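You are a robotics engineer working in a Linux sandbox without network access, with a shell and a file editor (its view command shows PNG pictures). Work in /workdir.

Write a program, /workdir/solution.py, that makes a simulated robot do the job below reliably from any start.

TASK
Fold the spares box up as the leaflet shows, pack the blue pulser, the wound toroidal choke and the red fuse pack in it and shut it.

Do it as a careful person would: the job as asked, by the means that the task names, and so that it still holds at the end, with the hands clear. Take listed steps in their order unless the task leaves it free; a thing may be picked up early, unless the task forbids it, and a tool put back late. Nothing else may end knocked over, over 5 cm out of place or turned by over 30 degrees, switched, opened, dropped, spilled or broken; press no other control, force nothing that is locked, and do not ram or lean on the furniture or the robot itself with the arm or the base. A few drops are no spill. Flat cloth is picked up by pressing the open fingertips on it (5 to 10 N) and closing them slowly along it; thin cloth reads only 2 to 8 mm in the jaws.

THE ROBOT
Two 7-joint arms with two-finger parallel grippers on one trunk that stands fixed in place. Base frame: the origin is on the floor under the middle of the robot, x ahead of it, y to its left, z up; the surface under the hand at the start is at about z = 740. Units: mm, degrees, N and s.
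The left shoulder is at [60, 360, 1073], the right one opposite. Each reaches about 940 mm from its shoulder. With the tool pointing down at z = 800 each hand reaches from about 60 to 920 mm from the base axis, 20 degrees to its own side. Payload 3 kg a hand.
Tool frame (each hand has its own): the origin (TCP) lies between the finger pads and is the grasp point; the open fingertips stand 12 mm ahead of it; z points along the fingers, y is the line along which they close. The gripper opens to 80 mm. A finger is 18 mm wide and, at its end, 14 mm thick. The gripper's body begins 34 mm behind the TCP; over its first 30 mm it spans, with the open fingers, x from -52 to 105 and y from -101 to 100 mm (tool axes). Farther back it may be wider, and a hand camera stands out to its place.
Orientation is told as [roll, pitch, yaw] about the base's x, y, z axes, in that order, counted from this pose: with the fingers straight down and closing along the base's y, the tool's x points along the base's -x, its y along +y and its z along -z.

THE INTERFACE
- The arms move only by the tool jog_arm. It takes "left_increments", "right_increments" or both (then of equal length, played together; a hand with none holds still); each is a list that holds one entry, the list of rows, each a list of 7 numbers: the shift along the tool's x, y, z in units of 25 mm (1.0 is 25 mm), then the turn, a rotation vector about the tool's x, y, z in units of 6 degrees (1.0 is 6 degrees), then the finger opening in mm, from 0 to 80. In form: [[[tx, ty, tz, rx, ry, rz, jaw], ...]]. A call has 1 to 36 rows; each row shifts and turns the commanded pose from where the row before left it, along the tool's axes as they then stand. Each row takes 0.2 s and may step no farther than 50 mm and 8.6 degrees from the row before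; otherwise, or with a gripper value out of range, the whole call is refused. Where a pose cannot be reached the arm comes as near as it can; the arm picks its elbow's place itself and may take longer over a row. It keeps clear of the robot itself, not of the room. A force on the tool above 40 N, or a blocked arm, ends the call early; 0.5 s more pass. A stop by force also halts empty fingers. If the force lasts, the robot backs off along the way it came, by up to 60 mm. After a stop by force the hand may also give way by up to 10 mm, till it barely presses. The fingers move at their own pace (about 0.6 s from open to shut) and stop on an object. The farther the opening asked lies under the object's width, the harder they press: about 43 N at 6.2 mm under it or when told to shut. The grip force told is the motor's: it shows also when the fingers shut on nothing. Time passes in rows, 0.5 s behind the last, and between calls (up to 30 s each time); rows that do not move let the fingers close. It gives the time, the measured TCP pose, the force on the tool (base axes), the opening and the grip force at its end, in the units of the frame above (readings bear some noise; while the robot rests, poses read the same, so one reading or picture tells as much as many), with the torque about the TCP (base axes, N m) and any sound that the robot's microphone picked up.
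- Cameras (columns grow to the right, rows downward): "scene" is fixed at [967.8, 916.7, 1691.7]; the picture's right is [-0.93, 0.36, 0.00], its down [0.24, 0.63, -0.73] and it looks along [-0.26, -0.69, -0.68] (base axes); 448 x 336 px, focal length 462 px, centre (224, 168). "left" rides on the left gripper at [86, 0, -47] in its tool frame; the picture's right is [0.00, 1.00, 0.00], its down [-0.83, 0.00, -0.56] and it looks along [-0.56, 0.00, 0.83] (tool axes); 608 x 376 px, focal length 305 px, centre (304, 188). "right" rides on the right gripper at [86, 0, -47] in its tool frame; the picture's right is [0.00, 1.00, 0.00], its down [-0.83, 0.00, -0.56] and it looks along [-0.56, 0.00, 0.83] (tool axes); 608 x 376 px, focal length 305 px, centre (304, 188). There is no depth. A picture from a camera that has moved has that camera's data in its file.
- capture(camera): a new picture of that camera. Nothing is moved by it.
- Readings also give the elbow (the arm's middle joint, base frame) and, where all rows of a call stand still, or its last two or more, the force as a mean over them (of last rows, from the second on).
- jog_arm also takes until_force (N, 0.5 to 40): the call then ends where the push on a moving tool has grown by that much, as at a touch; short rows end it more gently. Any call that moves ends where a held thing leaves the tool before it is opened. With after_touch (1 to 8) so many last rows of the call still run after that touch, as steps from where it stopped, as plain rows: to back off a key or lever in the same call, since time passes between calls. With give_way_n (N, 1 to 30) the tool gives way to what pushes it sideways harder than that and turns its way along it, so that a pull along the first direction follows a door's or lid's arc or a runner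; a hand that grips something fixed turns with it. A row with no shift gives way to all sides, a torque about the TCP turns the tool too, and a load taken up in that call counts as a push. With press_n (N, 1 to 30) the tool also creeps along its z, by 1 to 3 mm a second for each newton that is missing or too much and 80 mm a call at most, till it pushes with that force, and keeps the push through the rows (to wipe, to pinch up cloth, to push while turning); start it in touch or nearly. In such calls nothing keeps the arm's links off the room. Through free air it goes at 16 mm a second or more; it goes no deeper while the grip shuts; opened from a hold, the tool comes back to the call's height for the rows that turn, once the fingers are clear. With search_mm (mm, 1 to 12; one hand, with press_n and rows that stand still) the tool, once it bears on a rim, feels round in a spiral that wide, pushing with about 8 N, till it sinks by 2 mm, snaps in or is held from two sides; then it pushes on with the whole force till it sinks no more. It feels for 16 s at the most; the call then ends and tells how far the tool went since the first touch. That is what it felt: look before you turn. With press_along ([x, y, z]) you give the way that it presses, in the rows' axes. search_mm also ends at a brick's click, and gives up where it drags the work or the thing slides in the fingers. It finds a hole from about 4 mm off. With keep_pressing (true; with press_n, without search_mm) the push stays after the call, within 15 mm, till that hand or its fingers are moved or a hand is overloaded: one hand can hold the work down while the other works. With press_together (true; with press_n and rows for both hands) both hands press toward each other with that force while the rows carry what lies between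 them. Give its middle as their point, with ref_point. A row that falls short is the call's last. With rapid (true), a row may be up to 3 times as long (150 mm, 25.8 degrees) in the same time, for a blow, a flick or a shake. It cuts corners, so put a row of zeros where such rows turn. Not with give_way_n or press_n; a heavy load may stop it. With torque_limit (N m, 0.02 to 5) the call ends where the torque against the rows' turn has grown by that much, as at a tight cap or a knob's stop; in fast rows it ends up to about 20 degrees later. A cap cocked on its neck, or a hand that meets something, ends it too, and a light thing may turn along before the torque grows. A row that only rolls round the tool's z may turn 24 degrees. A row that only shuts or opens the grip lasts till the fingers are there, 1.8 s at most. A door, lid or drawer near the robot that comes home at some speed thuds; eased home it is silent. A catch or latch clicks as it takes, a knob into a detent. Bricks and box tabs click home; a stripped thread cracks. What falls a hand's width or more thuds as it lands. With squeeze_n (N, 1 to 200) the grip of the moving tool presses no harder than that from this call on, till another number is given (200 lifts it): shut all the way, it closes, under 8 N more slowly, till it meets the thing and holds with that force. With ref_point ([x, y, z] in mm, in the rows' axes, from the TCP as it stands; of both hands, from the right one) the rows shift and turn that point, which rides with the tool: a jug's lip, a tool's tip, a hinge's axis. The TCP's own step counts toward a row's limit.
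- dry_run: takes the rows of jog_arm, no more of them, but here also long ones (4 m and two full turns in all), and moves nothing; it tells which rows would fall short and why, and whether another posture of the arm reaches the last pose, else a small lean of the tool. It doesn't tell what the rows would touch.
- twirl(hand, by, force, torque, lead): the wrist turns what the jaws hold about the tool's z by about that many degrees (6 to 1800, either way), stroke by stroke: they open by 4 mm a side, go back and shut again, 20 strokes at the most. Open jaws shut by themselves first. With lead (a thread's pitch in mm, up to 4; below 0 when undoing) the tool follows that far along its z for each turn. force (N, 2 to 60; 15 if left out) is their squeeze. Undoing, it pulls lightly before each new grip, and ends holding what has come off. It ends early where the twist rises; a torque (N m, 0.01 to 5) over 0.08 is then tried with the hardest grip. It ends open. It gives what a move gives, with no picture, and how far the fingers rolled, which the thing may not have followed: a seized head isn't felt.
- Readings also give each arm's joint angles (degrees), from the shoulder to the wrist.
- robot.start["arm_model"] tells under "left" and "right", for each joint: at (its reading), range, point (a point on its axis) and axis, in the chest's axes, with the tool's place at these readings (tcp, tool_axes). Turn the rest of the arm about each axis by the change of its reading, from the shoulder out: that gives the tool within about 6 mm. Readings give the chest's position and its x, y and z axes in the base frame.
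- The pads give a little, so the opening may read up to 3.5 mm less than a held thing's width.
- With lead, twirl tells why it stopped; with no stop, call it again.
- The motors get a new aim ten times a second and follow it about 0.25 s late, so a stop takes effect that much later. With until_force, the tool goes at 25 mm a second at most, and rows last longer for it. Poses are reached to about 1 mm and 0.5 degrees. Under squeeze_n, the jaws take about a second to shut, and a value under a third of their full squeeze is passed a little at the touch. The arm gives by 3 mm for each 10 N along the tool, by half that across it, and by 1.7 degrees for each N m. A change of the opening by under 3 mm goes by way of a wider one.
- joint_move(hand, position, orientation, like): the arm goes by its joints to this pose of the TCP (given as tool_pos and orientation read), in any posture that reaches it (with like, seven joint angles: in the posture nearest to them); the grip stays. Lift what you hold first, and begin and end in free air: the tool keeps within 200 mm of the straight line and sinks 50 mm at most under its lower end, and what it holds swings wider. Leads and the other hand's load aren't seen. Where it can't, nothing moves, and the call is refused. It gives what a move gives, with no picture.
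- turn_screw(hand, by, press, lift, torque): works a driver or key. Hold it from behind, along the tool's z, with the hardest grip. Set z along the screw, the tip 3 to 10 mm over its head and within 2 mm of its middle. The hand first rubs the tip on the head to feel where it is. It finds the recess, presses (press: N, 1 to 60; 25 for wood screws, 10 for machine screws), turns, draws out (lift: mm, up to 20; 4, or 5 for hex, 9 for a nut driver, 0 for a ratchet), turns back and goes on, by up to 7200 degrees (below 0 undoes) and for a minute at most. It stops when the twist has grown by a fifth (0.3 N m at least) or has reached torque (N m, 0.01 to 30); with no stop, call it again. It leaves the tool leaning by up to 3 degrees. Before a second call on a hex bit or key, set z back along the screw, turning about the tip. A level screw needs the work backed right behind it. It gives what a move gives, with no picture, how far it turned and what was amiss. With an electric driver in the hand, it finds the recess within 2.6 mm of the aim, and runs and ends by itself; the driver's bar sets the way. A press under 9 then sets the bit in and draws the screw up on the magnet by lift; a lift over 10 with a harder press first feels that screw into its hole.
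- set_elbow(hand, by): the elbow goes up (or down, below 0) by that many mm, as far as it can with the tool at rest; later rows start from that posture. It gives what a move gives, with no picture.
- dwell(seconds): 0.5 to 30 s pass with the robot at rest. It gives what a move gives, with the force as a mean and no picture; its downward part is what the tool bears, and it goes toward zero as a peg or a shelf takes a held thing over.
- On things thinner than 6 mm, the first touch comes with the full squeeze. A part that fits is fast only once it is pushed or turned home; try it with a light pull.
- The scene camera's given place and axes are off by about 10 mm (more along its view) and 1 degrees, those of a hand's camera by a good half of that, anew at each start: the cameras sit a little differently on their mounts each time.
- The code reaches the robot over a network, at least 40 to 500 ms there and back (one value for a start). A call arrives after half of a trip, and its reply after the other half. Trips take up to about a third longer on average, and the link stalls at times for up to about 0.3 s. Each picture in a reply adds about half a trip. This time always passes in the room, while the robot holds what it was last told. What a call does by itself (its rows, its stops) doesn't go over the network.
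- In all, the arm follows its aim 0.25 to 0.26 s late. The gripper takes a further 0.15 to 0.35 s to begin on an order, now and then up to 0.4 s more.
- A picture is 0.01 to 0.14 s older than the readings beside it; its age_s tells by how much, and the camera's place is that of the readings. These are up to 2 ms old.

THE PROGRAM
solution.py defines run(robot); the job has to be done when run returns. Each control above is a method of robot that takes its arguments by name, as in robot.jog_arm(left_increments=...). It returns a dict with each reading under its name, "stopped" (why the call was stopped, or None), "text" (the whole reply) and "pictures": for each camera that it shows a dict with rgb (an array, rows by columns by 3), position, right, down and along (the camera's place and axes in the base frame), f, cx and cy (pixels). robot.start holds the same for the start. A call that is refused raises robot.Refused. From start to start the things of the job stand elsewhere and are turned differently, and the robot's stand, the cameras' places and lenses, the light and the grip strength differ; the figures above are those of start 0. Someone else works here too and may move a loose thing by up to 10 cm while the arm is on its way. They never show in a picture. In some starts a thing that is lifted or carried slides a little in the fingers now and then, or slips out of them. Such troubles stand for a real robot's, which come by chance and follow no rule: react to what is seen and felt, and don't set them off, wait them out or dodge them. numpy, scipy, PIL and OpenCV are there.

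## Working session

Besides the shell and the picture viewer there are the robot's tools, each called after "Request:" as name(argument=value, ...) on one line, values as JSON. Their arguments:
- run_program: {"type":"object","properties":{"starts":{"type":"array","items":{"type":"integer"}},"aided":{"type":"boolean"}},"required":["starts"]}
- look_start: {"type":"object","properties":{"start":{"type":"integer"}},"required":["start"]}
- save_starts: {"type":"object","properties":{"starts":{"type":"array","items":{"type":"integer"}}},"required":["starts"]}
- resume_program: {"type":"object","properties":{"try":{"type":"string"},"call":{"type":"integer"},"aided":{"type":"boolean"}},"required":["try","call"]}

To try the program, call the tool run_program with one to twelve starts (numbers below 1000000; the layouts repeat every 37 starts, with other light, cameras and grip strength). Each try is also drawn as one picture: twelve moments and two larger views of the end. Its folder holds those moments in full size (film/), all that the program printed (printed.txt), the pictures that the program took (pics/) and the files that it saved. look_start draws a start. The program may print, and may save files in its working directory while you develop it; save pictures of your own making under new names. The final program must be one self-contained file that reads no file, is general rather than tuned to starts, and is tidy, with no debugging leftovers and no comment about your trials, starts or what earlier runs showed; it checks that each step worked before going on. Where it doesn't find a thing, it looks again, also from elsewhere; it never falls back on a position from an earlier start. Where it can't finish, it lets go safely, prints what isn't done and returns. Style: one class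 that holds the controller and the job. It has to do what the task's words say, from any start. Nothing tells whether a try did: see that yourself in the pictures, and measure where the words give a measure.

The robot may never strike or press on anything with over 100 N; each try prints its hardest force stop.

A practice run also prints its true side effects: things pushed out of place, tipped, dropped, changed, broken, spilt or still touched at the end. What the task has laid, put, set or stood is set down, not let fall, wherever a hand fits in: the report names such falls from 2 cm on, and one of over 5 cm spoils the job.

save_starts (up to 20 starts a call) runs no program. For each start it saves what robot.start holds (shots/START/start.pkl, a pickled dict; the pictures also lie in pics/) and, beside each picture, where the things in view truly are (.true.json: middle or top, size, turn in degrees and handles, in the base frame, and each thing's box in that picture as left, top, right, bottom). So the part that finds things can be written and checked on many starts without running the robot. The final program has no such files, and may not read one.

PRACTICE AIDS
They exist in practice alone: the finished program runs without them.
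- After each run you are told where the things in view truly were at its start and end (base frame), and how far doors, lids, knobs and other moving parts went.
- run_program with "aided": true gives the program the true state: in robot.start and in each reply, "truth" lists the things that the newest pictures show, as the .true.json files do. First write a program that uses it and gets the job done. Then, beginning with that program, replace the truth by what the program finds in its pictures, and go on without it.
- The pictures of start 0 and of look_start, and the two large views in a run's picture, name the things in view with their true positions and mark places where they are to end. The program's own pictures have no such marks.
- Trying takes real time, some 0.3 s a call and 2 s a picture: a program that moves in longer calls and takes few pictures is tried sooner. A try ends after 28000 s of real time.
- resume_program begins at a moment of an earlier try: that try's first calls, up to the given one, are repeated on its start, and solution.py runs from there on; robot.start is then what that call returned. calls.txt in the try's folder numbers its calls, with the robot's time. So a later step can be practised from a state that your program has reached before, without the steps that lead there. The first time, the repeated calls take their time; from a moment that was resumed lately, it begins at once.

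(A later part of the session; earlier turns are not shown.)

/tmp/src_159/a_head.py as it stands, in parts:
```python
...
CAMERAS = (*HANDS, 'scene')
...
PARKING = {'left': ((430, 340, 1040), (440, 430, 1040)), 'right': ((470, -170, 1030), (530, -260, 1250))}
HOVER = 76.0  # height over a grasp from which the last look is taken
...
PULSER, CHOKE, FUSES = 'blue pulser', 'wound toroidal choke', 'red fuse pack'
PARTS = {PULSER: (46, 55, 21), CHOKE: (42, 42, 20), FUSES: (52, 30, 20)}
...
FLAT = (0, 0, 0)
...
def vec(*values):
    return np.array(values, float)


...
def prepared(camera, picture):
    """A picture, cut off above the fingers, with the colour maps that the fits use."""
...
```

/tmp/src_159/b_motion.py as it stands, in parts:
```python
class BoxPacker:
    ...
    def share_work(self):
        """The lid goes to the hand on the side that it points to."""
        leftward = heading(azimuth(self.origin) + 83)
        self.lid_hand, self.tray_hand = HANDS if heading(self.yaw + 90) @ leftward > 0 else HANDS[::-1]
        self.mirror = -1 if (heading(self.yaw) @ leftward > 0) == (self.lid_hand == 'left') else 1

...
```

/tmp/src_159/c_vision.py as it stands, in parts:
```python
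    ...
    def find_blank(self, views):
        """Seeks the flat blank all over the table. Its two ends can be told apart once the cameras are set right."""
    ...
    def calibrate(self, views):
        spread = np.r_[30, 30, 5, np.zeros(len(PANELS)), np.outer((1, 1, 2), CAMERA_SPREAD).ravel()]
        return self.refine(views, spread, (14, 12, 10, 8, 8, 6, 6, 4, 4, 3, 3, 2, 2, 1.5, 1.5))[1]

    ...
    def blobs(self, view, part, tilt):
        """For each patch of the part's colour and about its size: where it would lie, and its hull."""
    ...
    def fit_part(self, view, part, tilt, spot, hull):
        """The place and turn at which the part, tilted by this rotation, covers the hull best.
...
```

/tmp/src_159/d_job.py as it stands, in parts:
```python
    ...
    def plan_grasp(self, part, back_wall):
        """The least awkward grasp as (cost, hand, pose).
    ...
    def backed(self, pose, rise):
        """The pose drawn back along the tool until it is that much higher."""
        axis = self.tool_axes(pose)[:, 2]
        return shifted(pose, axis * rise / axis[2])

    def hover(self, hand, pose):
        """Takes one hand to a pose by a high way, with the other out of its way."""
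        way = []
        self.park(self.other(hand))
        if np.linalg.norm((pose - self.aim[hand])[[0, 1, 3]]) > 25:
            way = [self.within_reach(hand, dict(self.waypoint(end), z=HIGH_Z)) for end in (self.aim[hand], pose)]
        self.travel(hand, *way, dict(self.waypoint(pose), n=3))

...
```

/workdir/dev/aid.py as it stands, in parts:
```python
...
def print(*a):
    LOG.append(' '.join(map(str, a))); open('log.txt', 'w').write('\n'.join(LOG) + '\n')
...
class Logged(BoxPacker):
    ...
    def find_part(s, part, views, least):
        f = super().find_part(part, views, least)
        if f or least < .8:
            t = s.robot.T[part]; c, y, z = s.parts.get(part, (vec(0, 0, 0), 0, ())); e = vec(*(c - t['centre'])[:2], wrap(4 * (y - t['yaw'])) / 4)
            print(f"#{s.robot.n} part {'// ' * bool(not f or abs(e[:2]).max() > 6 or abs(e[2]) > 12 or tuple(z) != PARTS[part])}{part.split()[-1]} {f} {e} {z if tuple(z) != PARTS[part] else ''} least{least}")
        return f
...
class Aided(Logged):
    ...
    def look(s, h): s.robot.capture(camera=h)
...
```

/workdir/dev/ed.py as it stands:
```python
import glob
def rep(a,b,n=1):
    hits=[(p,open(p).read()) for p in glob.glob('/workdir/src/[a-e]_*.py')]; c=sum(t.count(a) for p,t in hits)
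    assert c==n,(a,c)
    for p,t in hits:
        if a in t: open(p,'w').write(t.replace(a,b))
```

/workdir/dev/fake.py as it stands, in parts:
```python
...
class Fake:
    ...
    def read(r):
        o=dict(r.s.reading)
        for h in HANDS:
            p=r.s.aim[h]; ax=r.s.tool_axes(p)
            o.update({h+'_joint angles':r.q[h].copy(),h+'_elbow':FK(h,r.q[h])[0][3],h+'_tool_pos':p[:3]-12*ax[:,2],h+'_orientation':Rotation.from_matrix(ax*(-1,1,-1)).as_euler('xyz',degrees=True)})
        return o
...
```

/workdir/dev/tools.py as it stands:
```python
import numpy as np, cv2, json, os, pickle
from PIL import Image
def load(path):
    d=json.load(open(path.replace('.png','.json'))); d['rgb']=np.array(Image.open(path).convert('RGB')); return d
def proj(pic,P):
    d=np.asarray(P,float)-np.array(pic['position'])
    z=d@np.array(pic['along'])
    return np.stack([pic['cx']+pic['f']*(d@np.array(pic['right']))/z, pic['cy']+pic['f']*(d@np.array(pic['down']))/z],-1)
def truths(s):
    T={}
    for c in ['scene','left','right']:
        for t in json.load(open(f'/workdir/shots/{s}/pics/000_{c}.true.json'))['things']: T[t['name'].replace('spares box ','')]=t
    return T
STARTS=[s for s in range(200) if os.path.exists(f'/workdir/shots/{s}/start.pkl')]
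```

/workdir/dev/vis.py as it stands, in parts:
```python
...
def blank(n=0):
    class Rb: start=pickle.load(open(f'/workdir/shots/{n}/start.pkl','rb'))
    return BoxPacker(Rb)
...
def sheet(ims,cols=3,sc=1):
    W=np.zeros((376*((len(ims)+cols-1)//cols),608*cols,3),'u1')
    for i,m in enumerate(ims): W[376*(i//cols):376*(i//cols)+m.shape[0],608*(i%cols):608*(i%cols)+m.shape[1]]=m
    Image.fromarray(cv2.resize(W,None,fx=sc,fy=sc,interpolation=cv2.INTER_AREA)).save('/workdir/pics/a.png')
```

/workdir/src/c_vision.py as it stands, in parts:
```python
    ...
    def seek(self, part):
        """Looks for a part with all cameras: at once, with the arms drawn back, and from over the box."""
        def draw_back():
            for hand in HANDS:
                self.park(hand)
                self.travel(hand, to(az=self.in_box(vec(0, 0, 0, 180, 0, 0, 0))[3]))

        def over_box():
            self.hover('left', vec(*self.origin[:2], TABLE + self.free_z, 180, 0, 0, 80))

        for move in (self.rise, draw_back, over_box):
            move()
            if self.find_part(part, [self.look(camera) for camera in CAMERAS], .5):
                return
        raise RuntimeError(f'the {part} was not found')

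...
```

```bash
cd /workdir && ls runs/159_start472/pics | grep png | tail -22 | tr '\n' ' '; echo; ls runs/159_start469/pics | grep png | tail -32 | tr '\n' ' '; cat dev/V; cat dev/ST; tail -30 runs/159_start472/calls.txt | cut -c1-110
```

```text
117_right.png 124_left.png 125_right.png 148_left.png 149_right.png 154_left.png 155_right.png 168_left.png 169_right.png 184_left.png 185_right.png 200_left.png 201_right.png 203_left.png 205_right.png 206_scene.png 228_left.png 229_right.png 230_scene.png 238_left.png 239_right.png 240_scene.png 
073_right.png 084_left.png 085_right.png 097_left.png 098_right.png 111_left.png 112_right.png 128_left.png 129_right.png 136_left.png 137_right.png 162_left.png 163_right.png 167_left.png 168_right.png 181_left.png 182_right.png 197_left.png 198_right.png 212_left.png 213_right.png 219_left.png 220_right.png 222_left.png 223_right.png 224_scene.png 249_left.png 250_right.png 251_scene.png 259_left.png 260_right.png 261_scene.png #!/usr/bin/env python3
"""V run scale cols names...: sheet of a run's pictures -> pics/a.png"""
import sys,glob
from PIL import Image, ImageDraw
run=sorted(glob.glob('/workdir/runs/'+sys.argv[1]+'*'))[0]; sc=float(sys.argv[2]); cols=int(sys.argv[3]); N=sys.argv[4:]
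w,h=int(608*sc),int(300*sc); W=Image.new('RGB',(w*min(cols,len(N)),h*((len(N)+cols-1)//cols)))
for i,n in enumerate(N):
    f=glob.glob(f'{run}/pics/{int(n):03d}_*.png')[0]; im=Image.open(f).convert('RGB')
    if 'scene' not in f: im=im.crop((0,0,608,300))
    im=im.resize((int(im.width*h/im.height),h),Image.LANCZOS); ImageDraw.Draw(im).text((3,3),n,fill=(255,0,255)); W.paste(im,(w*(i%cols),h*(i//cols)))
W.save('/workdir/pics/a.png')
#!/usr/bin/env python3
"""ST run: writes records.pkl (camera fixes, roles, leaflet) for an unaided run, from its first pictures."""
exec(open('/workdir/dev/vis.py').read())
d=glob.glob(f'/workdir/runs/{sys.argv[1]}*')[0]; fs=sorted(glob.glob(d+'/pics/*.png'))[:7]
V=[prepared(f.split('_')[-1][:-4],load(f)) for f in fs]
s=blank(); s.find_blank(V[:3]); s.share_work(); print(s.calibrate(V),s.origin,s.yaw,s.mirror); s.first_origin=s.origin; s.find_leaflet(V)
keep={k:v for k,v in s.__dict__.items() if k not in('robot','reading','aim')}
pickle.dump([pickle.dumps(dict(n=0,state=keep,T={}))],open(d+'/records.pkl','wb'))
177 408.2 s jog_arm
178 409.3 s jog_arm
179 410.6 s jog_arm
180 411.8 s jog_arm
181 412.5 s jog_arm
182 413.7 s jog_arm
183 415.6 s jog_arm
184 416.8 s jog_arm
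185 417.9 s jog_arm
186 419.1 s jog_arm
187 420.2 s jog_arm
188 421.4 s jog_arm
189 424.3 s jog_arm
190 425.6 s jog_arm
191 425.7 s capture
192 425.8 s capture
193 425.9 s capture
194 428.0 s jog_arm
195 429.1 s jog_arm
196 430.7 s joint_move
197 431.9 s jog_arm
198 433.2 s jog_arm
199 434.5 s jog_arm
200 435.6 s jog_arm
201 435.7 s capture
202 435.8 s capture
203 435.9 s capture
204 437.6 s jog_arm
205 440.5 s jog_arm
206 441.7 s jog_arm
```

```bash
cd /workdir && dev/V 159_start472 .7 3 204 205 206 228 229 230 238 239 240 2>/dev/null || dev/V 159_start472 .7 3 203 205 206 228 229 230 238 239 240; cp pics/a.png pics/b.png; dev/V 159_start469 .7 3 222 223 224 249 250 251 259 260 261; sed -n '/def park/,/def shut_lid/p' src/d_job.py | head -20; grep -n "def " src/d_job.py
```

```text
    def park(self, hand):
        """Takes a hand away from the other one, then up and out to its own side."""
        back, out = (PARKING[hand] - self.origin) @ self.box_axes
        if np.linalg.norm(self.in_box(self.aim[hand])[:3] - out) > 30:
            aside = to(y=min(0, self.place(hand)[1])) if hand == self.tray_hand else to()
            self.travel(hand, self.upward(hand), aside, to(*back[:2], lx=0, ly=0), to(*back), to(*out))

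    def backed(self, pose, rise):
        """The pose drawn back along the tool until it is that much higher."""
        axis = self.tool_axes(pose)[:, 2]
        return shifted(pose, axis * rise / axis[2])

    def hover(self, hand, pose):
        """Takes one hand to a pose by a high way, with the other out of its way."""
        way = []
        self.park(self.other(hand))
        if np.linalg.norm((pose - self.aim[hand])[[0, 1, 3]]) > 25:
            way = [self.within_reach(hand, dict(self.waypoint(end), z=HIGH_Z)) for end in (self.aim[hand], pose)]
        self.travel(hand, *way, dict(self.waypoint(pose), n=3))

4:    def step(self, what, done, action, expected=None, tries=3):
19:    def crowding(self, axis):
25:    def stagger(self):
28:    def crease(self, panel):
39:        def room(y):
45:    def lift_edge(self, hand, across, outward, width, angle, crush=0):
62:    def fold_panel(self, panel, bend_to, lean, hold_at, hold_lean):
67:        def across(distance, z, tilt=0, **more):
71:        def under_edge(angle):
75:        def on_face(angle, **more):
96:    def fold_sides(self):
107:    def fold_ear(self, ear, side, end):
111:        def at(angle, z):
124:    def fold_ears(self):
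130:    def back_hold(self):
133:    def curl_front(self):
137:        def across(distance, z, **more):
140:        def on_edge(angle):
144:        def on_face(angle):
156:    def front_slope(self):
159:    def raise_front(self):
162:        def at(angle):
169:    def roll_front(self):
173:        def pad(y, z, jaw=60, n=2):
197:    def press_tabs(self):
212:    def fold_front(self):
213:        def edge_height():
223:    def slide_needed(self, lid_places, tray_places, most, height):
230:        def drawbacks(slide):
242:    def slide_blank(self, distance):
252:    def slide_tray(self, distance):
260:    def bring_in_reach(self, slide, *needs):
264:    def raise_lid(self):
274:        def at(angle, lean, **more):
293:    def fold_flap(self):
297:    def fold_lid(self):
310:    def fold_tray(self):
320:    def obstacles(self, part=None, back_wall=None):
329:    def clearance(self, hand, pose, points):
343:    def cheapest(self, options, points, room):
355:    def plan_grasp(self, part, back_wall):
380:    def plan_carry(self, part, back_wall, hand, grasp, x, y, az):
398:    def park(self, hand):
405:    def backed(self, pose, rise):
410:    def hover(self, hand, pose):
418:    def pick(self, part):
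440:    def transfer(self, part, x, y, az, floor):
453:    def let_go(self):
463:    def barred_by_lid(self, part):
464:        def cost(back_wall):
470:    def fetch(self, part):
475:        def room(spot):
482:    def nudge(self, part):
494:    def put_in(self, part):
502:    def stands(self, part):
506:    def packed(self, part):
513:    def pack(self):
524:    def shut_lid(self):
537:        def on_lid(slope, **more):
545:        def tuck(y, z, n=3):
574:    def lid_slope(self):
577:    def is_shut(self):
580:    def shut(self):
585:    def run(self):
```

View /workdir/pics/b.png

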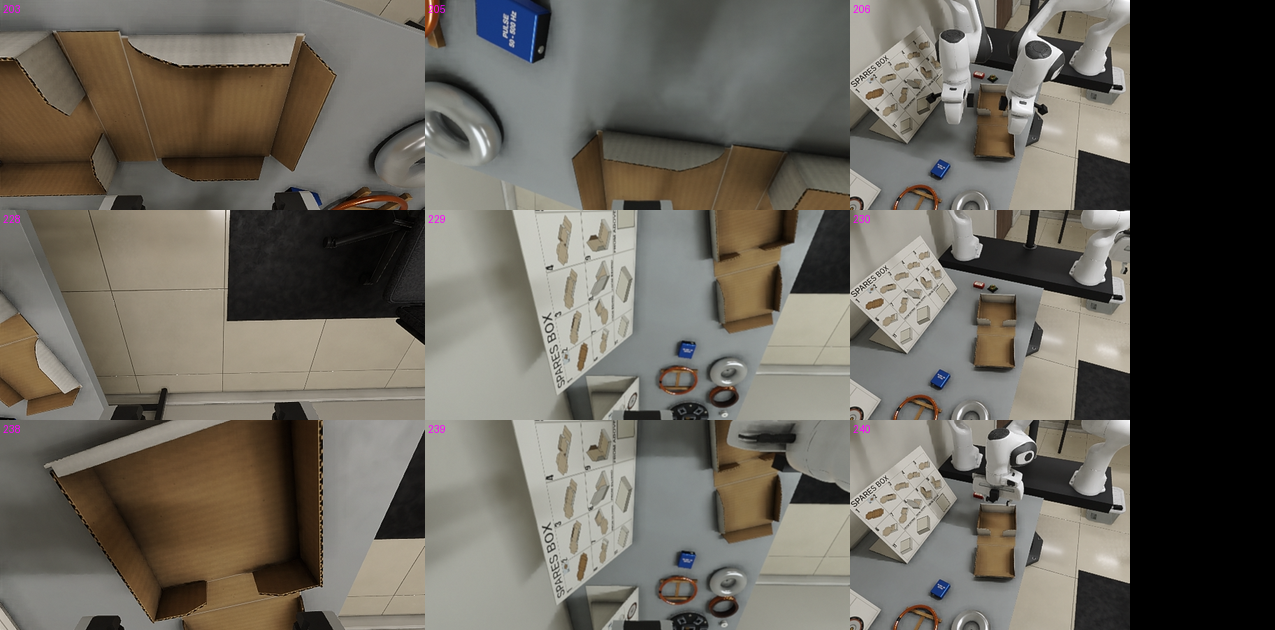

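View /workdir/pics/a.png

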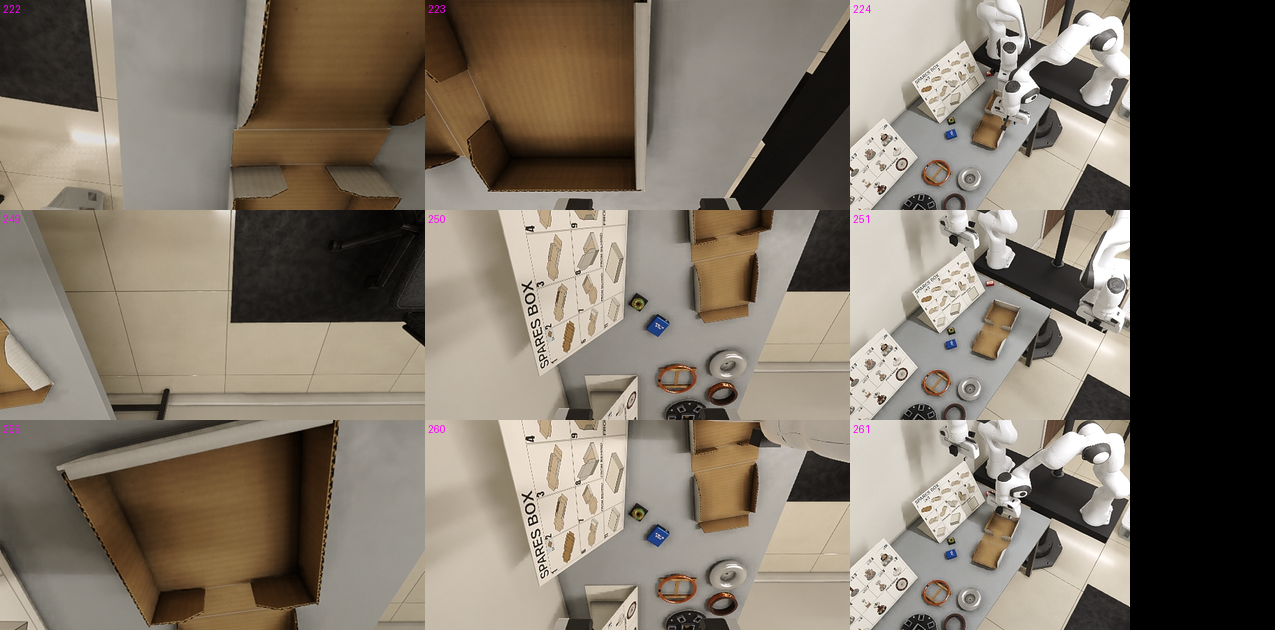

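```bash
cd /workdir && sed -n 318,523p src/d_job.py; cat dev/vis.py | head -40
```

```text
    # ------------------------------------------------------------------ packing

    def obstacles(self, part=None, back_wall=None):
        """Points on the other parts, on the leaflet and, with its back wall at that angle, on the box."""
        outlines = [rectangle(centre, yaw, size, TABLE + size[2])
                    for name, (centre, yaw, size) in self.parts.items() if name != part]
        if back_wall is not None:
            outlines += self.outlines(dict(self.angle, **{'back wall': back_wall})).values()
        outlines += list(np.linspace(self.leaflet[:2], self.leaflet[:1:-1], 12))
        return np.concatenate([along_outline(outline, 15)[0] for outline in outlines])

    def clearance(self, hand, pose, points):
        """The least gap between these points and the hand or forearm. Shut jaws are taken to hold a part."""
        axes, span = self.tool_axes(pose), pose[6] / 2 + FINGER_END
        fingers = ((-FINGER, FINGER), (-span, span), (4, 46)) if pose[6] else ((-32, 32), (-42, 42), (-4, 46))
        knuckles = (-FINGER, FINGER), (-span - 14, span + 14), (30, 46)
        boxes = np.array(HAND_BOXES + [fingers, knuckles])
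        outside = abs(((points - pose[:3]) @ axes * (1, 1, -1))[:, None] - boxes.mean(2)) - np.ptp(boxes, axis=2) / 2
        gap = (np.linalg.norm(np.maximum(outside, 0), axis=2) + np.minimum(outside.max(2), 0)).min()
        wrist = self.wrist(hand, pose)
        forearm = unit(SHOULDER[hand] - wrist)
        nearest = wrist + np.outer(np.clip((points - wrist) @ forearm, -50, 400), forearm)
        to_own_shoulder = (np.linalg.norm((vec(wrist, pose[:3]) - SHOULDER[hand])[:, :2], axis=1) - (0, 70)).min()
        return min(gap, np.linalg.norm(points - nearest, axis=1).min() - 70, (to_own_shoulder - 250) / 3)

    def cheapest(self, options, points, room):
        """Of options (cost, hand, poses), the best once a lack of room around the poses is added to the cost."""
        best = np.inf, None, None
        for cost, hand, poses in sorted(options, key=lambda option: option[0]):
            total = cost
            for pose in poses:
                if total < best[0]:
                    total = max(total, cost + 3 * (room - self.clearance(hand, pose, points)))
            if total < best[0]:
                best = total, hand, poses
        return best

    def plan_grasp(self, part, back_wall):
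        """The least awkward grasp as (cost, hand, pose).

        The wrist leans back for a far part, and for one that stands on edge, so that it lies down when set down.
        """
        centre, yaw, size = self.parts[part]
        options = []
        for hand, turn in itertools.product(HANDS, range(0, 360, 15)):
            skew, az = abs(wrap(4 * turn)) / 4, wrap(yaw + turn, MID_AZIMUTH[hand])
            jaw, twist = min(80, size[0] * abs(sin(turn)) + size[1] * abs(cos(turn)) + 20), abs(az - MID_AZIMUTH[hand])
            for lean, short in ((0, 0), (-10, 0), (10, 0), (20, 0), (30, 0), (40, 0), (42, 10), (45, 21)):
                tip = centre + vec(*-short * heading(az), max(4, 2 + FINGER * abs(sin(lean)), size[2] - 30))
                pose = vec(*tip, az, *-lean * heading(az), jaw)
                above, roll = self.backed(pose, HOVER), abs(self.posture(hand, pose)[6] - MID_ROLL)
                if not self.strain(hand, [pose, above]) and max(twist, roll) < 150:
                    cost = .6 * abs(lean) + .7 * skew + short + twist / 40
                    cost += self.stands(part) * 3 * max(0, 40 - lean * abs(heading(turn)[np.argmin(size[:2])]))
                    cost += 30 * sum(abs(pose - tried)[:4].max() < 10 for tried in self.tried_grasps)
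                    cost += (hand == 'left') * (8 + max(0, -centre[1]) / 5)
                    options.append((cost, hand, [shifted(pose, (0, 0, up)) for up in (0, 50, 100)] + [above]))
        if not options:
            raise RuntimeError(f'the {part} is out of reach')
        cost, hand, poses = self.cheapest(options, self.obstacles(part, back_wall), 10)
        return cost, hand, poses[0]

    def plan_carry(self, part, back_wall, hand, grasp, x, y, az):
        """A low way from a grasp to over a place, as (cost, poses). The hand comes upright on the way."""
        start, options = self.in_box(grasp), []
        low = 84 + np.hypot(*start[4:6]) / 2
        if abs(self.resolve(hand, to(az=az))[3] - MID_AZIMUTH[hand]) > 150:
            az += 180
        for z, turn, (share_x, share_y), out in itertools.product(
                (low, 130, 200), (0, -40, 40, -80, 80), ((.5, .5), (0, .7), (0, .2), (.7, 0)), (0, -30, 30, 70)):
            via = start[:2] + (vec(x, y) - start[:2]) * (share_x, share_y) + (out * np.sign(start[0]), 0)
            pose, poses = vec(*grasp[:2], TABLE + z, *grasp[3:6], 0), []
            midway = to(*via, az=start[3] + turn, lx=start[4] / 2, ly=start[5] / 2)
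            for waypoint in (midway, to(x, y, lx=0, ly=0), to(az=az)):
                poses += self.interpolate(hand, [waypoint], pose)
                pose = poses[-1]
            cost = (z - low) / 4 + len(poses) / 8 + abs(out) / 30 + 20 * self.strain(hand, poses)
            options.append((cost, hand, poses))
        return self.cheapest(options, self.obstacles(part, back_wall), 12)[::2]

    def park(self, hand):
        """Takes a hand away from the other one, then up and out to its own side."""
        back, out = (PARKING[hand] - self.origin) @ self.box_axes
        if np.linalg.norm(self.in_box(self.aim[hand])[:3] - out) > 30:
            aside = to(y=min(0, self.place(hand)[1])) if hand == self.tray_hand else to()
            self.travel(hand, self.upward(hand), aside, to(*back[:2], lx=0, ly=0), to(*back), to(*out))

    def backed(self, pose, rise):
        """The pose drawn back along the tool until it is that much higher."""
        axis = self.tool_axes(pose)[:, 2]
        return shifted(pose, axis * rise / axis[2])

    def hover(self, hand, pose):
        """Takes one hand to a pose by a high way, with the other out of its way."""
        way = []
        self.park(self.other(hand))
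        if np.linalg.norm((pose - self.aim[hand])[[0, 1, 3]]) > 25:
            way = [self.within_reach(hand, dict(self.waypoint(end), z=HIGH_Z)) for end in (self.aim[hand], pose)]
        self.travel(hand, *way, dict(self.waypoint(pose), n=3))

    def pick(self, part):
        """Grips a part, after a look from close by. Returns the hand and its pose."""
        _, hand, grasp = self.plan_grasp(part, self.angle['back wall'])
        for _ in range(4):
            self.hover(hand, self.backed(grasp, HOVER))
            self.locate(part, hand)
            _, hand, grasp = self.plan_grasp(part, self.angle['back wall'])
            if np.linalg.norm((self.backed(grasp, HOVER) - self.aim[hand])[[0, 1, 3]]) < 20:
                break
        self.tried_grasps.append(grasp)
        self.hover(hand, self.backed(grasp, HOVER))
        self.go(hand, dict(self.waypoint(self.backed(grasp, 32)), n=2), to(), resumes=0)
        self.aim[hand][:3] = self.measured(hand)[:3]
        self.jog({hand: self.interpolate(hand, [dict(self.waypoint(grasp), n=4)])}, until_force=5)
        if self.aim[hand][2] > grasp[2] + 4:
            raise InterruptedError('the fingers came down on something')
        self.go(hand, to(jaw=0, n=4), resumes=0)
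        if not min(self.parts[part][2][:2]) - 10 < self.reading[hand + '_width'] < grasp[6] - 5:
            raise InterruptedError('the grasp missed')
        self.carrier, self.tried_grasps = hand, []
        return hand, grasp

    def transfer(self, part, x, y, az, floor):
        """Carries a part to a place and sets it down with a light grip, in which it can settle flat."""
        hand, grasp = self.pick(part)
        width = self.reading[hand + '_width']
        _, poses = self.plan_carry(part, self.angle['back wall'], hand, grasp, x, y, az)
        way = [self.waypoint(pose) for pose in poses]
        self.travel(hand, to(z=way[0]['z'], n=3), *way, to(z=floor + 12 + np.hypot(*grasp[4:6]) / 2, n=3))
        self.parts[part] = self.origin + self.box_axes @ (x, y, floor), *self.parts[part][1:]
        self.go(hand, to(n=2), to(z=floor + 3.5, n=5), squeeze_n=8, resumes=0)
        self.carrier = None
        self.go(hand, to(jaw=min(80, width + 10), n=4), to(z=75, n=4), squeeze_n=200)
        self.locate(part, hand)

    def let_go(self):
        """Opens the hands, after lowering a part that is held until it touches down."""
        for hand in HANDS:
            jaw = max(70, self.aim[hand][6])
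            if hand == self.carrier and self.reading[hand + '_width'] > 15:
                self.jog({hand: self.interpolate(hand, [to(z=5, n=12)])}, until_force=3)
                jaw = min(80, self.reading[hand + '_width'] + 16)
            self.jog({hand: self.interpolate(hand, [to(jaw=jaw, n=4)])}, squeeze_n=200)
        self.carrier = None

    def barred_by_lid(self, part):
        def cost(back_wall):
            grasp_cost, hand, grasp = self.plan_grasp(part, back_wall)
            return grasp_cost + self.plan_carry(part, back_wall, hand, grasp, *PLACES[part])[0]

        return cost(42) > cost(self.angle['back wall']) + 18

    def fetch(self, part):
        """Brings a part beside the box; toward the leaflet, since the table may end on the other side."""
        side = np.sign(self.box_axes[:, 0] @ (self.leaflet.mean(0) - self.origin))
        best, az, obstacles = vec(side * (150 if self.stands(part) else 127), 30), 90 + 90 * side, self.obstacles(part)

        def room(spot):
            pose = self.in_base('right', vec(*spot, 4, az, 0, 0, 0))
            return min(25, self.clearance('right', pose, obstacles)) - np.linalg.norm(spot - best) / 10

        spots = [best + (side * out, along) for out in range(0, 81, 20) for along in range(-110, 41, 10)]
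        self.transfer(part, *max(spots, key=room), az, 0)

    def nudge(self, part):
        """Slides a part that lies in the box to its place, with the fingertips on its top."""
        hand = self.tray_hand
        self.hover(hand, self.in_base(hand, vec(0, 0, 110, -90, 0, 0, 0)))
        self.locate(part, hand)
        centre = self.parts[part][0]
        if self.over_floor(centre) and not self.stands(part):
            self.go(hand, to(*((centre - self.origin) @ self.box_axes)[:2], 70, n=3), to(z=55, n=2))
            self.jog({hand: self.interpolate(hand, [to(z=15, n=26)])}, until_force=2.5)
            self.go(hand, to(z=self.place(hand)[2] - 1.5, n=3), to(*PLACES[part][:2], n=14), to(z=75, n=4))
            self.locate(part, hand)

    def put_in(self, part):
        if self.stands(part):
            self.fetch(part)
        elif self.over_floor(self.parts[part][0]):
            self.nudge(part)
        else:
            self.transfer(part, *PLACES[part], CARD)

    def stands(self, part):
        """Whether a part stands on edge, too tall for the box."""
        return self.parts[part][2][2] > 44

    def packed(self, part):
        """Whether a part lies about in its place, out of the way of the lid, its flap and its wings."""
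        centre, yaw, size = self.parts[part]
        corners = ((rectangle(centre, yaw, size, TABLE) - self.origin) @ self.box_axes)[:, :2]
        clear = not self.stands(part) and abs(corners[:, 0]).max() < 72 and corners[:, 1].min() > -65
        return clear and np.linalg.norm(corners.mean(0) - PLACES[part][:2]) < 20

    def pack(self):
        for part in PARTS.keys() - self.parts.keys():
            self.seek(part)
        for part in PARTS:
            self.step(f'fetching the {part}', lambda: not self.barred_by_lid(part), lambda: self.fetch(part), tries=5)
        self.step('folding the back wall', lambda: self.lid_slope() > 14, self.raise_lid, dict(zip(BACK, (24, 0, 66))))
        for part in 2 * list(PARTS):  # the second round puts back a part that a later one has pushed aside
            self.step(f'packing the {part}', lambda: self.packed(part), lambda: self.put_in(part), tries=6)

    # ------------------------------------------------------------------ shutting

"""Offline vision bench."""
import sys,glob,time; sys.path.insert(0,'/workdir/dev')
from tools import *
exec(''.join(open(f).read() for f in sorted(glob.glob('/workdir/src/[a-d]_*.py'))))
np.set_printoptions(precision=1,suppress=True,linewidth=200)
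SHORT = {'floor':'_','left side': 'LS', 'right side': 'RS', 'left front ear': 'LF', 'right front ear': 'RF', 'left back ear': 'LB', 'right back ear': 'RB', 'front wall': 'FW', 'wall top': 'WT', 'inner wall': 'IW', 'back wall': 'BW', 'lid': 'LID', 'left wing': 'LW', 'right wing': 'RW', 'flap': 'FL'}
def moments(run):
    """[(record, {camera: picture})] for each group of captures."""
    d=glob.glob(f'/workdir/runs/{run}')[0]; R=[pickle.loads(r) for r in pickle.load(open(d+'/records.pkl','rb'))]
    fs=sorted(glob.glob(d+'/pics/*.png')); st={f.split('_')[-1][:-4]:load(f) for f in fs if '/000_' in f}; fs=[f for f in fs if '/000_' not in f]
    G=[]; last=-9
    for (n,c),f in zip(R[-1]['pics'],fs):
        if n!=last+1: G.append([n,{}])
        G[-1][0]=n; G[-1][1][c]=load(f); last=n
    return [(R[0],st)]+[(next(r for r in R if r['n']>=n),p) for n,p in G]
def blank(n=0):
    class Rb: start=pickle.load(open(f'/workdir/shots/{n}/start.pkl','rb'))
    return BoxPacker(Rb)
def set_true(s,r):
    b=r['T']['spares box']; s.origin=vec(*b['centre'][:2],740); s.yaw=b['yaw']; s.mirror=r['state']['mirror']; s.angle=dict.fromkeys(PANELS,0.); s.angle.update(r['true'])
def draw(s,v,extra=()):
    im=v['rgb'].copy(); F=s.panel_frames(s.angle); eye=s.camera(v)[0]
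    P=np.concatenate([along_outline(o,3)[0] for o in s.outlines(s.angle).values()]); P=P[s.cast(F,eye,P-eye)[0]>.99]
    for o in extra: P=np.r_[P,along_outline(o,4)[0]]
    for x,y in s.project(v,P).round().astype(int):
        if 0<=x<im.shape[1] and 0<=y<im.shape[0]: im[y,x]=(0,255,0)
    return im
def sheet(ims,cols=3,sc=1):
    W=np.zeros((376*((len(ims)+cols-1)//cols),608*cols,3),'u1')
    for i,m in enumerate(ims): W[376*(i//cols):376*(i//cols)+m.shape[0],608*(i%cols):608*(i%cols)+m.shape[1]]=m
    Image.fromarray(cv2.resize(W,None,fx=sc,fy=sc,interpolation=cv2.INTER_AREA)).save('/workdir/pics/a.png')
```

```bash
cd /workdir && dev/ST 159_start469; dev/ST 159_start472; cat > /tmp/sk.py <<'E'
exec(open('/workdir/dev/vis.py').read())
for run,ns in (('159_start469',(0,224,251,261)),('159_start472',(0,206,230,240))):
    d='/workdir/runs/'+run
    s=blank(); s.__dict__.update(pickle.loads(pickle.load(open(d+'/records.pkl','rb'))[0])['state'])
    for f in [f for n in ns for f in glob.glob(f'{d}/pics/{n:03d}_scene.png')]:
        v=prepared('scene',load(f))
        for part in PARTS:
            for b in s.blobs(v,part,FLAT):
                r=s.fit_part(v,part,FLAT,*b); print(run,f[-13:],part[-6:],b[0].round(),cv2.contourArea(b[1]),round(r[0],2),r[1].round())
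E
python3 /tmp/sk.py
```

```text
0.8705813296683209 [540.6 -37.1 740. ] 279.31752447922304 1
0.8676325540936958 [537.5   6.3 740. ] -75.10064862554447 1
159_start469 000_scene.png pulser [ 769. -203.  740.] 203.5 0.77 [ 768. -205.  740.]
159_start469 000_scene.png  choke [ 681. -192.  740.] 70.0 0.81 [ 680. -192.  740.]
159_start469 000_scene.png e pack [ 280. -285.  740.] 9.5 0.01 [ 275. -289.  740.]
159_start469 224_scene.png pulser [ 769. -203.  740.] 204.5 0.77 [ 768. -204.  740.]
159_start469 224_scene.png  choke [ 697. -260.  740.] 69.0 0.73 [ 697. -260.  740.]
159_start469 224_scene.png e pack [ 273. -273.  740.] 29.0 0.18 [ 278. -273.  740.]
159_start469 251_scene.png pulser [ 769. -203.  740.] 202.5 0.77 [ 768. -205.  740.]
159_start469 251_scene.png  choke [ 699. -259.  740.] 62.5 0.74 [ 698. -259.  740.]
159_start469 251_scene.png e pack [ 269. -273.  740.] 38.5 0.27 [ 274. -270.  740.]
159_start469 261_scene.png pulser [ 769. -203.  740.] 202.5 0.78 [ 769. -204.  740.]
159_start469 261_scene.png  choke [ 700. -260.  740.] 58.5 0.76 [ 698. -260.  740.]
159_start472 000_scene.png pulser [ 853. -109.  740.] 574.0 0.81 [ 853. -109.  740.]
159_start472 000_scene.png  choke [318. -91. 740.] 65.5 0.79 [320. -92. 740.]
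159_start472 000_scene.png e pack [ 330. -164.  740.] 97.5 0.48 [ 333. -162.  740.]
159_start472 206_scene.png pulser [ 853. -109.  740.] 575.5 0.81 [ 853. -109.  740.]
159_start472 206_scene.png  choke [319. -87. 740.] 48.0 0.58 [319. -92. 740.]
159_start472 206_scene.png e pack [ 330. -164.  740.] 98.0 0.48 [ 333. -162.  740.]
159_start472 230_scene.png pulser [ 853. -109.  740.] 574.0 0.81 [ 853. -109.  740.]
159_start472 230_scene.png  choke [318. -91. 740.] 53.5 0.65 [318. -92. 740.]
159_start472 230_scene.png e pack [ 330. -164.  740.] 97.5 0.48 [ 333. -162.  740.]
159_start472 240_scene.png pulser [ 853. -109.  740.] 576.0 0.82 [ 853. -109.  740.]
159_start472 240_scene.png e pack [ 331. -167.  740.] 52.0 0.24 [ 334. -167.  740.]
```

```bash
cd /workdir && cat > /tmp/sk2.py <<'E'
exec(open('/workdir/dev/vis.py').read())
import json
from multiprocessing import Pool
def truth(n):
    T={}
    for f in glob.glob(f'/workdir/shots/{n%37}/pics/*.true.json'):
        j=json.load(open(f))
        for t in (j if isinstance(j,list) else j['things']): T[t['name']]=t
    return T
def one(d):
    cv2.setNumThreads(1)
    n=int(d.split('start')[1]); fs=sorted(glob.glob(d+'/pics/*.png'))[:7]; T=truth(n)
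    V=[prepared(f.split('_')[-1][:-4],load(f)) for f in fs]
    s=blank(); s.find_blank(V[:3]); s.share_work(); s.calibrate(V); s.first_origin=s.origin
    out=f'{d[14:17]} {n} L{n%37}'; bad=False
    for part in PARTS:
        c=vec(*T[part]['centre'][:2]) if part in T else vec(0,0)
        F=[(s.fit_part(v,part,FLAT,*b),v['camera']) for v in V for b in s.blobs(v,part,FLAT)]
        t=[f[0] for f,_ in F if np.linalg.norm(f[1][:2]-c)<50]; w=sorted([(round(f[0],2),*f[1][:2].round().astype(int).tolist()) for f,_ in F if np.linalg.norm(f[1][:2]-c)>=50],reverse=True)
        if max(t+[0])<.65 or w: out+=f' | {part[-5:]} true {max(t+[-9]):.2f} false {[tuple(map(float,x)) for x in w[:2]]}'; bad=True
    return out if bad else None
if __name__=='__main__':
    ds=[d for p in ('145','146','149','159') for d in sorted(glob.glob(f'/workdir/runs/{p}_*'))]
    with Pool(4) as P:
        for o in P.map(one,ds):
            if o: print(o)
E
nproc; head -c 400 $(ls shots/0/pics/*.true.json | head -1); echo; ls shots | wc -l; time OMP_NUM_THREADS=1 python3 /tmp/sk2.py
```

```text
2
{"time_s": 0.0, "things": [{"name": "spares box", "centre": [618.0, 92.0, 741.0], "size": [163.0, 158.0, 3.0], "yaw": -38.0, "tilt": 0, "foot_top_z": [740.0, 743.0], "box": [103, 0, 292, 165]}, {"name": "blue pulser", "centre": [853.0, 108.0, 750.0], "size": [46.0, 55.0, 21.0], "yaw": -40.0, "tilt": 0, "foot_top_z": [740.0, 761.0], "box": [209, 214, 256, 254]}, {"name": "spares box inside", "top":
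39
145 399 L29 |  pack true 0.43 false []
145 405 L35 | choke true 0.95 false [(0.67, 564.0, 324.0)]
146 446 L2 | ulser true 0.33 false []
146 451 L7 | ulser true -9.00 false [(0.72, 886.0, -150.0), (0.65, 884.0, -149.0)] | choke true -9.00 false [(0.96, 598.0, -208.0), (0.9, 599.0, -208.0)] |  pack true -9.00 false [(0.94, 377.0, -232.0), (0.59, 378.0, -235.0)]
149 459 L15 | choke true 0.96 false [(0.45, 563.0, 359.0)]
159 468 L24 | choke true 0.94 false [(0.6, 318.0, 520.0)]
159 469 L25 |  pack true 0.01 false []
159 472 L28 |  pack true 0.48 false []
159 474 L30 | choke true 0.93 false [(0.64, 264.0, 446.0)]
159 479 L35 | choke true 0.95 false [(0.62, 560.0, 332.0)]
real	2m36.935s
user	5m8.117s
sys	0m2.265s
```

```bash
cd /workdir && cat > /tmp/sk3.py <<'E'
exec(open('/workdir/dev/vis.py').read())
ims=[]
for d,c in (('159_start479',(560,332)),('159_start468',(318,520)),('159_start474',(264,446))):
    fs=sorted(glob.glob('/workdir/runs/'+d+'/pics/*.png'))[:7]
    V=[prepared(f.split('_')[-1][:-4],load(f)) for f in fs]
    s=blank(); s.first_origin=vec(560,60,740)
    for v,f in zip(V,fs):
        for spot,hull in s.blobs(v,CHOKE,FLAT):
            if np.linalg.norm(spot[:2]-c)<60:
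                im=v['rgb'].copy(); m=hull.mean(0).astype(int); cv2.circle(im,tuple(map(int,m)),30,(255,0,255),1); ims.append(im); print(f[-25:],spot)
sheet(ims[:6],3,.7)
E
python3 /tmp/sk3.py
```

```text
art479/pics/006_right.png [563.2 315.7 740. ]
tart468/pics/005_left.png [315.7 517.5 740. ]
tart474/pics/005_left.png [277.1 429.7 740. ]
```

View /workdir/pics/a.png

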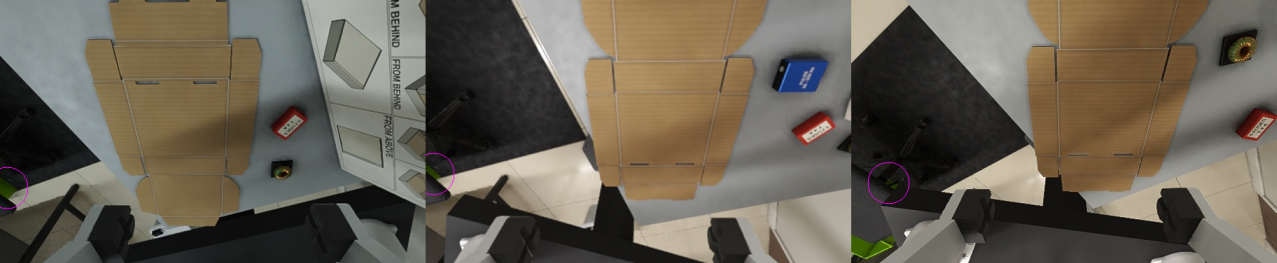

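```bash
cd /workdir && python3 - <<'E'
exec(open('/workdir/dev/ed.py').read())
rep('''        """Looks for a part with all cameras: at once, with the arms drawn back, and from over the box."""
''','''        """Looks for a part with all cameras from several places, and at last from close by where its colour showed."""
''')
rep("""        for move in (self.rise, draw_back, over_box):
            move()
            if self.find_part(part, [self.look(camera) for camera in CAMERAS], .5):
                return
""","""        def toward_robot():
            self.hover('right', vec(*PARKING['right'][0], 360, 0, 0, 80))

        def close_by():
            if self.find_part(part, views, -np.inf):
                _, hand, grasp = self.plan_grasp(part, self.angle['back wall'])
                self.hover(hand, self.backed(grasp, HOVER))

        views = []
        for move in (self.rise, draw_back, over_box, toward_robot, close_by):
            move()
            views += [self.look(camera) for camera in CAMERAS]
            if self.find_part(part, views[-len(CAMERAS):], .5):
                return
""")
E
grep -n "def take_up" -A22 dev/aid.py; grep -n "def show" -A10 dev/aid.py; grep -n capture runs/159_start469/calls.txt | tail -12 | tr '\n' ' '; grep -n capture runs/159_start472/calls.txt | tail -12 | tr '\n' ' '
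```

```text
88:def take_up(s, free_z=200.):
89-    for c in CAMERAS: s.robot.capture(camera=c)
90-    s.free_z = free_z; s.origin, s.yaw, _ = s.true_pose()
91-    s.angle.update({k: 89. for k in SHORT if 'ear' in k or 'side' in k or k in FRONT}); s.angle.update(s.true_angles()); s.survey({})
92-    print({SHORT[k]: round(v) for k, v in s.angle.items() if k in SHORT})
93-def show(s):
94-    for c in CAMERAS: s.robot.capture(camera=c)
95-    s.origin, s.yaw, t = s.true_pose(); print(s.origin, s.yaw, t, {SHORT[k]: round(v, 1) for k, v in s.true_angles().items()})
96-    for h in HANDS: print(h, s.place(h), s.force(h))
93:def show(s):
94-    for c in CAMERAS: s.robot.capture(camera=c)
95-    s.origin, s.yaw, t = s.true_pose(); print(s.origin, s.yaw, t, {SHORT[k]: round(v, 1) for k, v in s.true_angles().items()})
96-    for h in HANDS: print(h, s.place(h), s.force(h))
176:176 453.2 s capture 181:181 471.3 s capture 182:182 471.6 s capture 184:184 474.0 s capture 185:185 474.3 s capture 186:186 474.7 s capture 210:210 509.0 s capture 211:211 509.4 s capture 212:212 509.7 s capture 220:220 521.2 s capture 221:221 521.6 s capture 222:222 521.9 s capture 151:151 361.2 s capture 165:165 395.2 s capture 166:166 395.3 s capture 168:168 398.9 s capture 169:169 399.0 s capture 170:170 399.1 s capture 191:191 425.7 s capture 192:192 425.8 s capture 193:193 425.9 s capture 201:201 435.7 s capture 202:202 435.8 s capture 203:203 435.9 s capture 
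```

```bash
cd /workdir && dev/mk 's.run()' Logged
```

```text
(no output)
```

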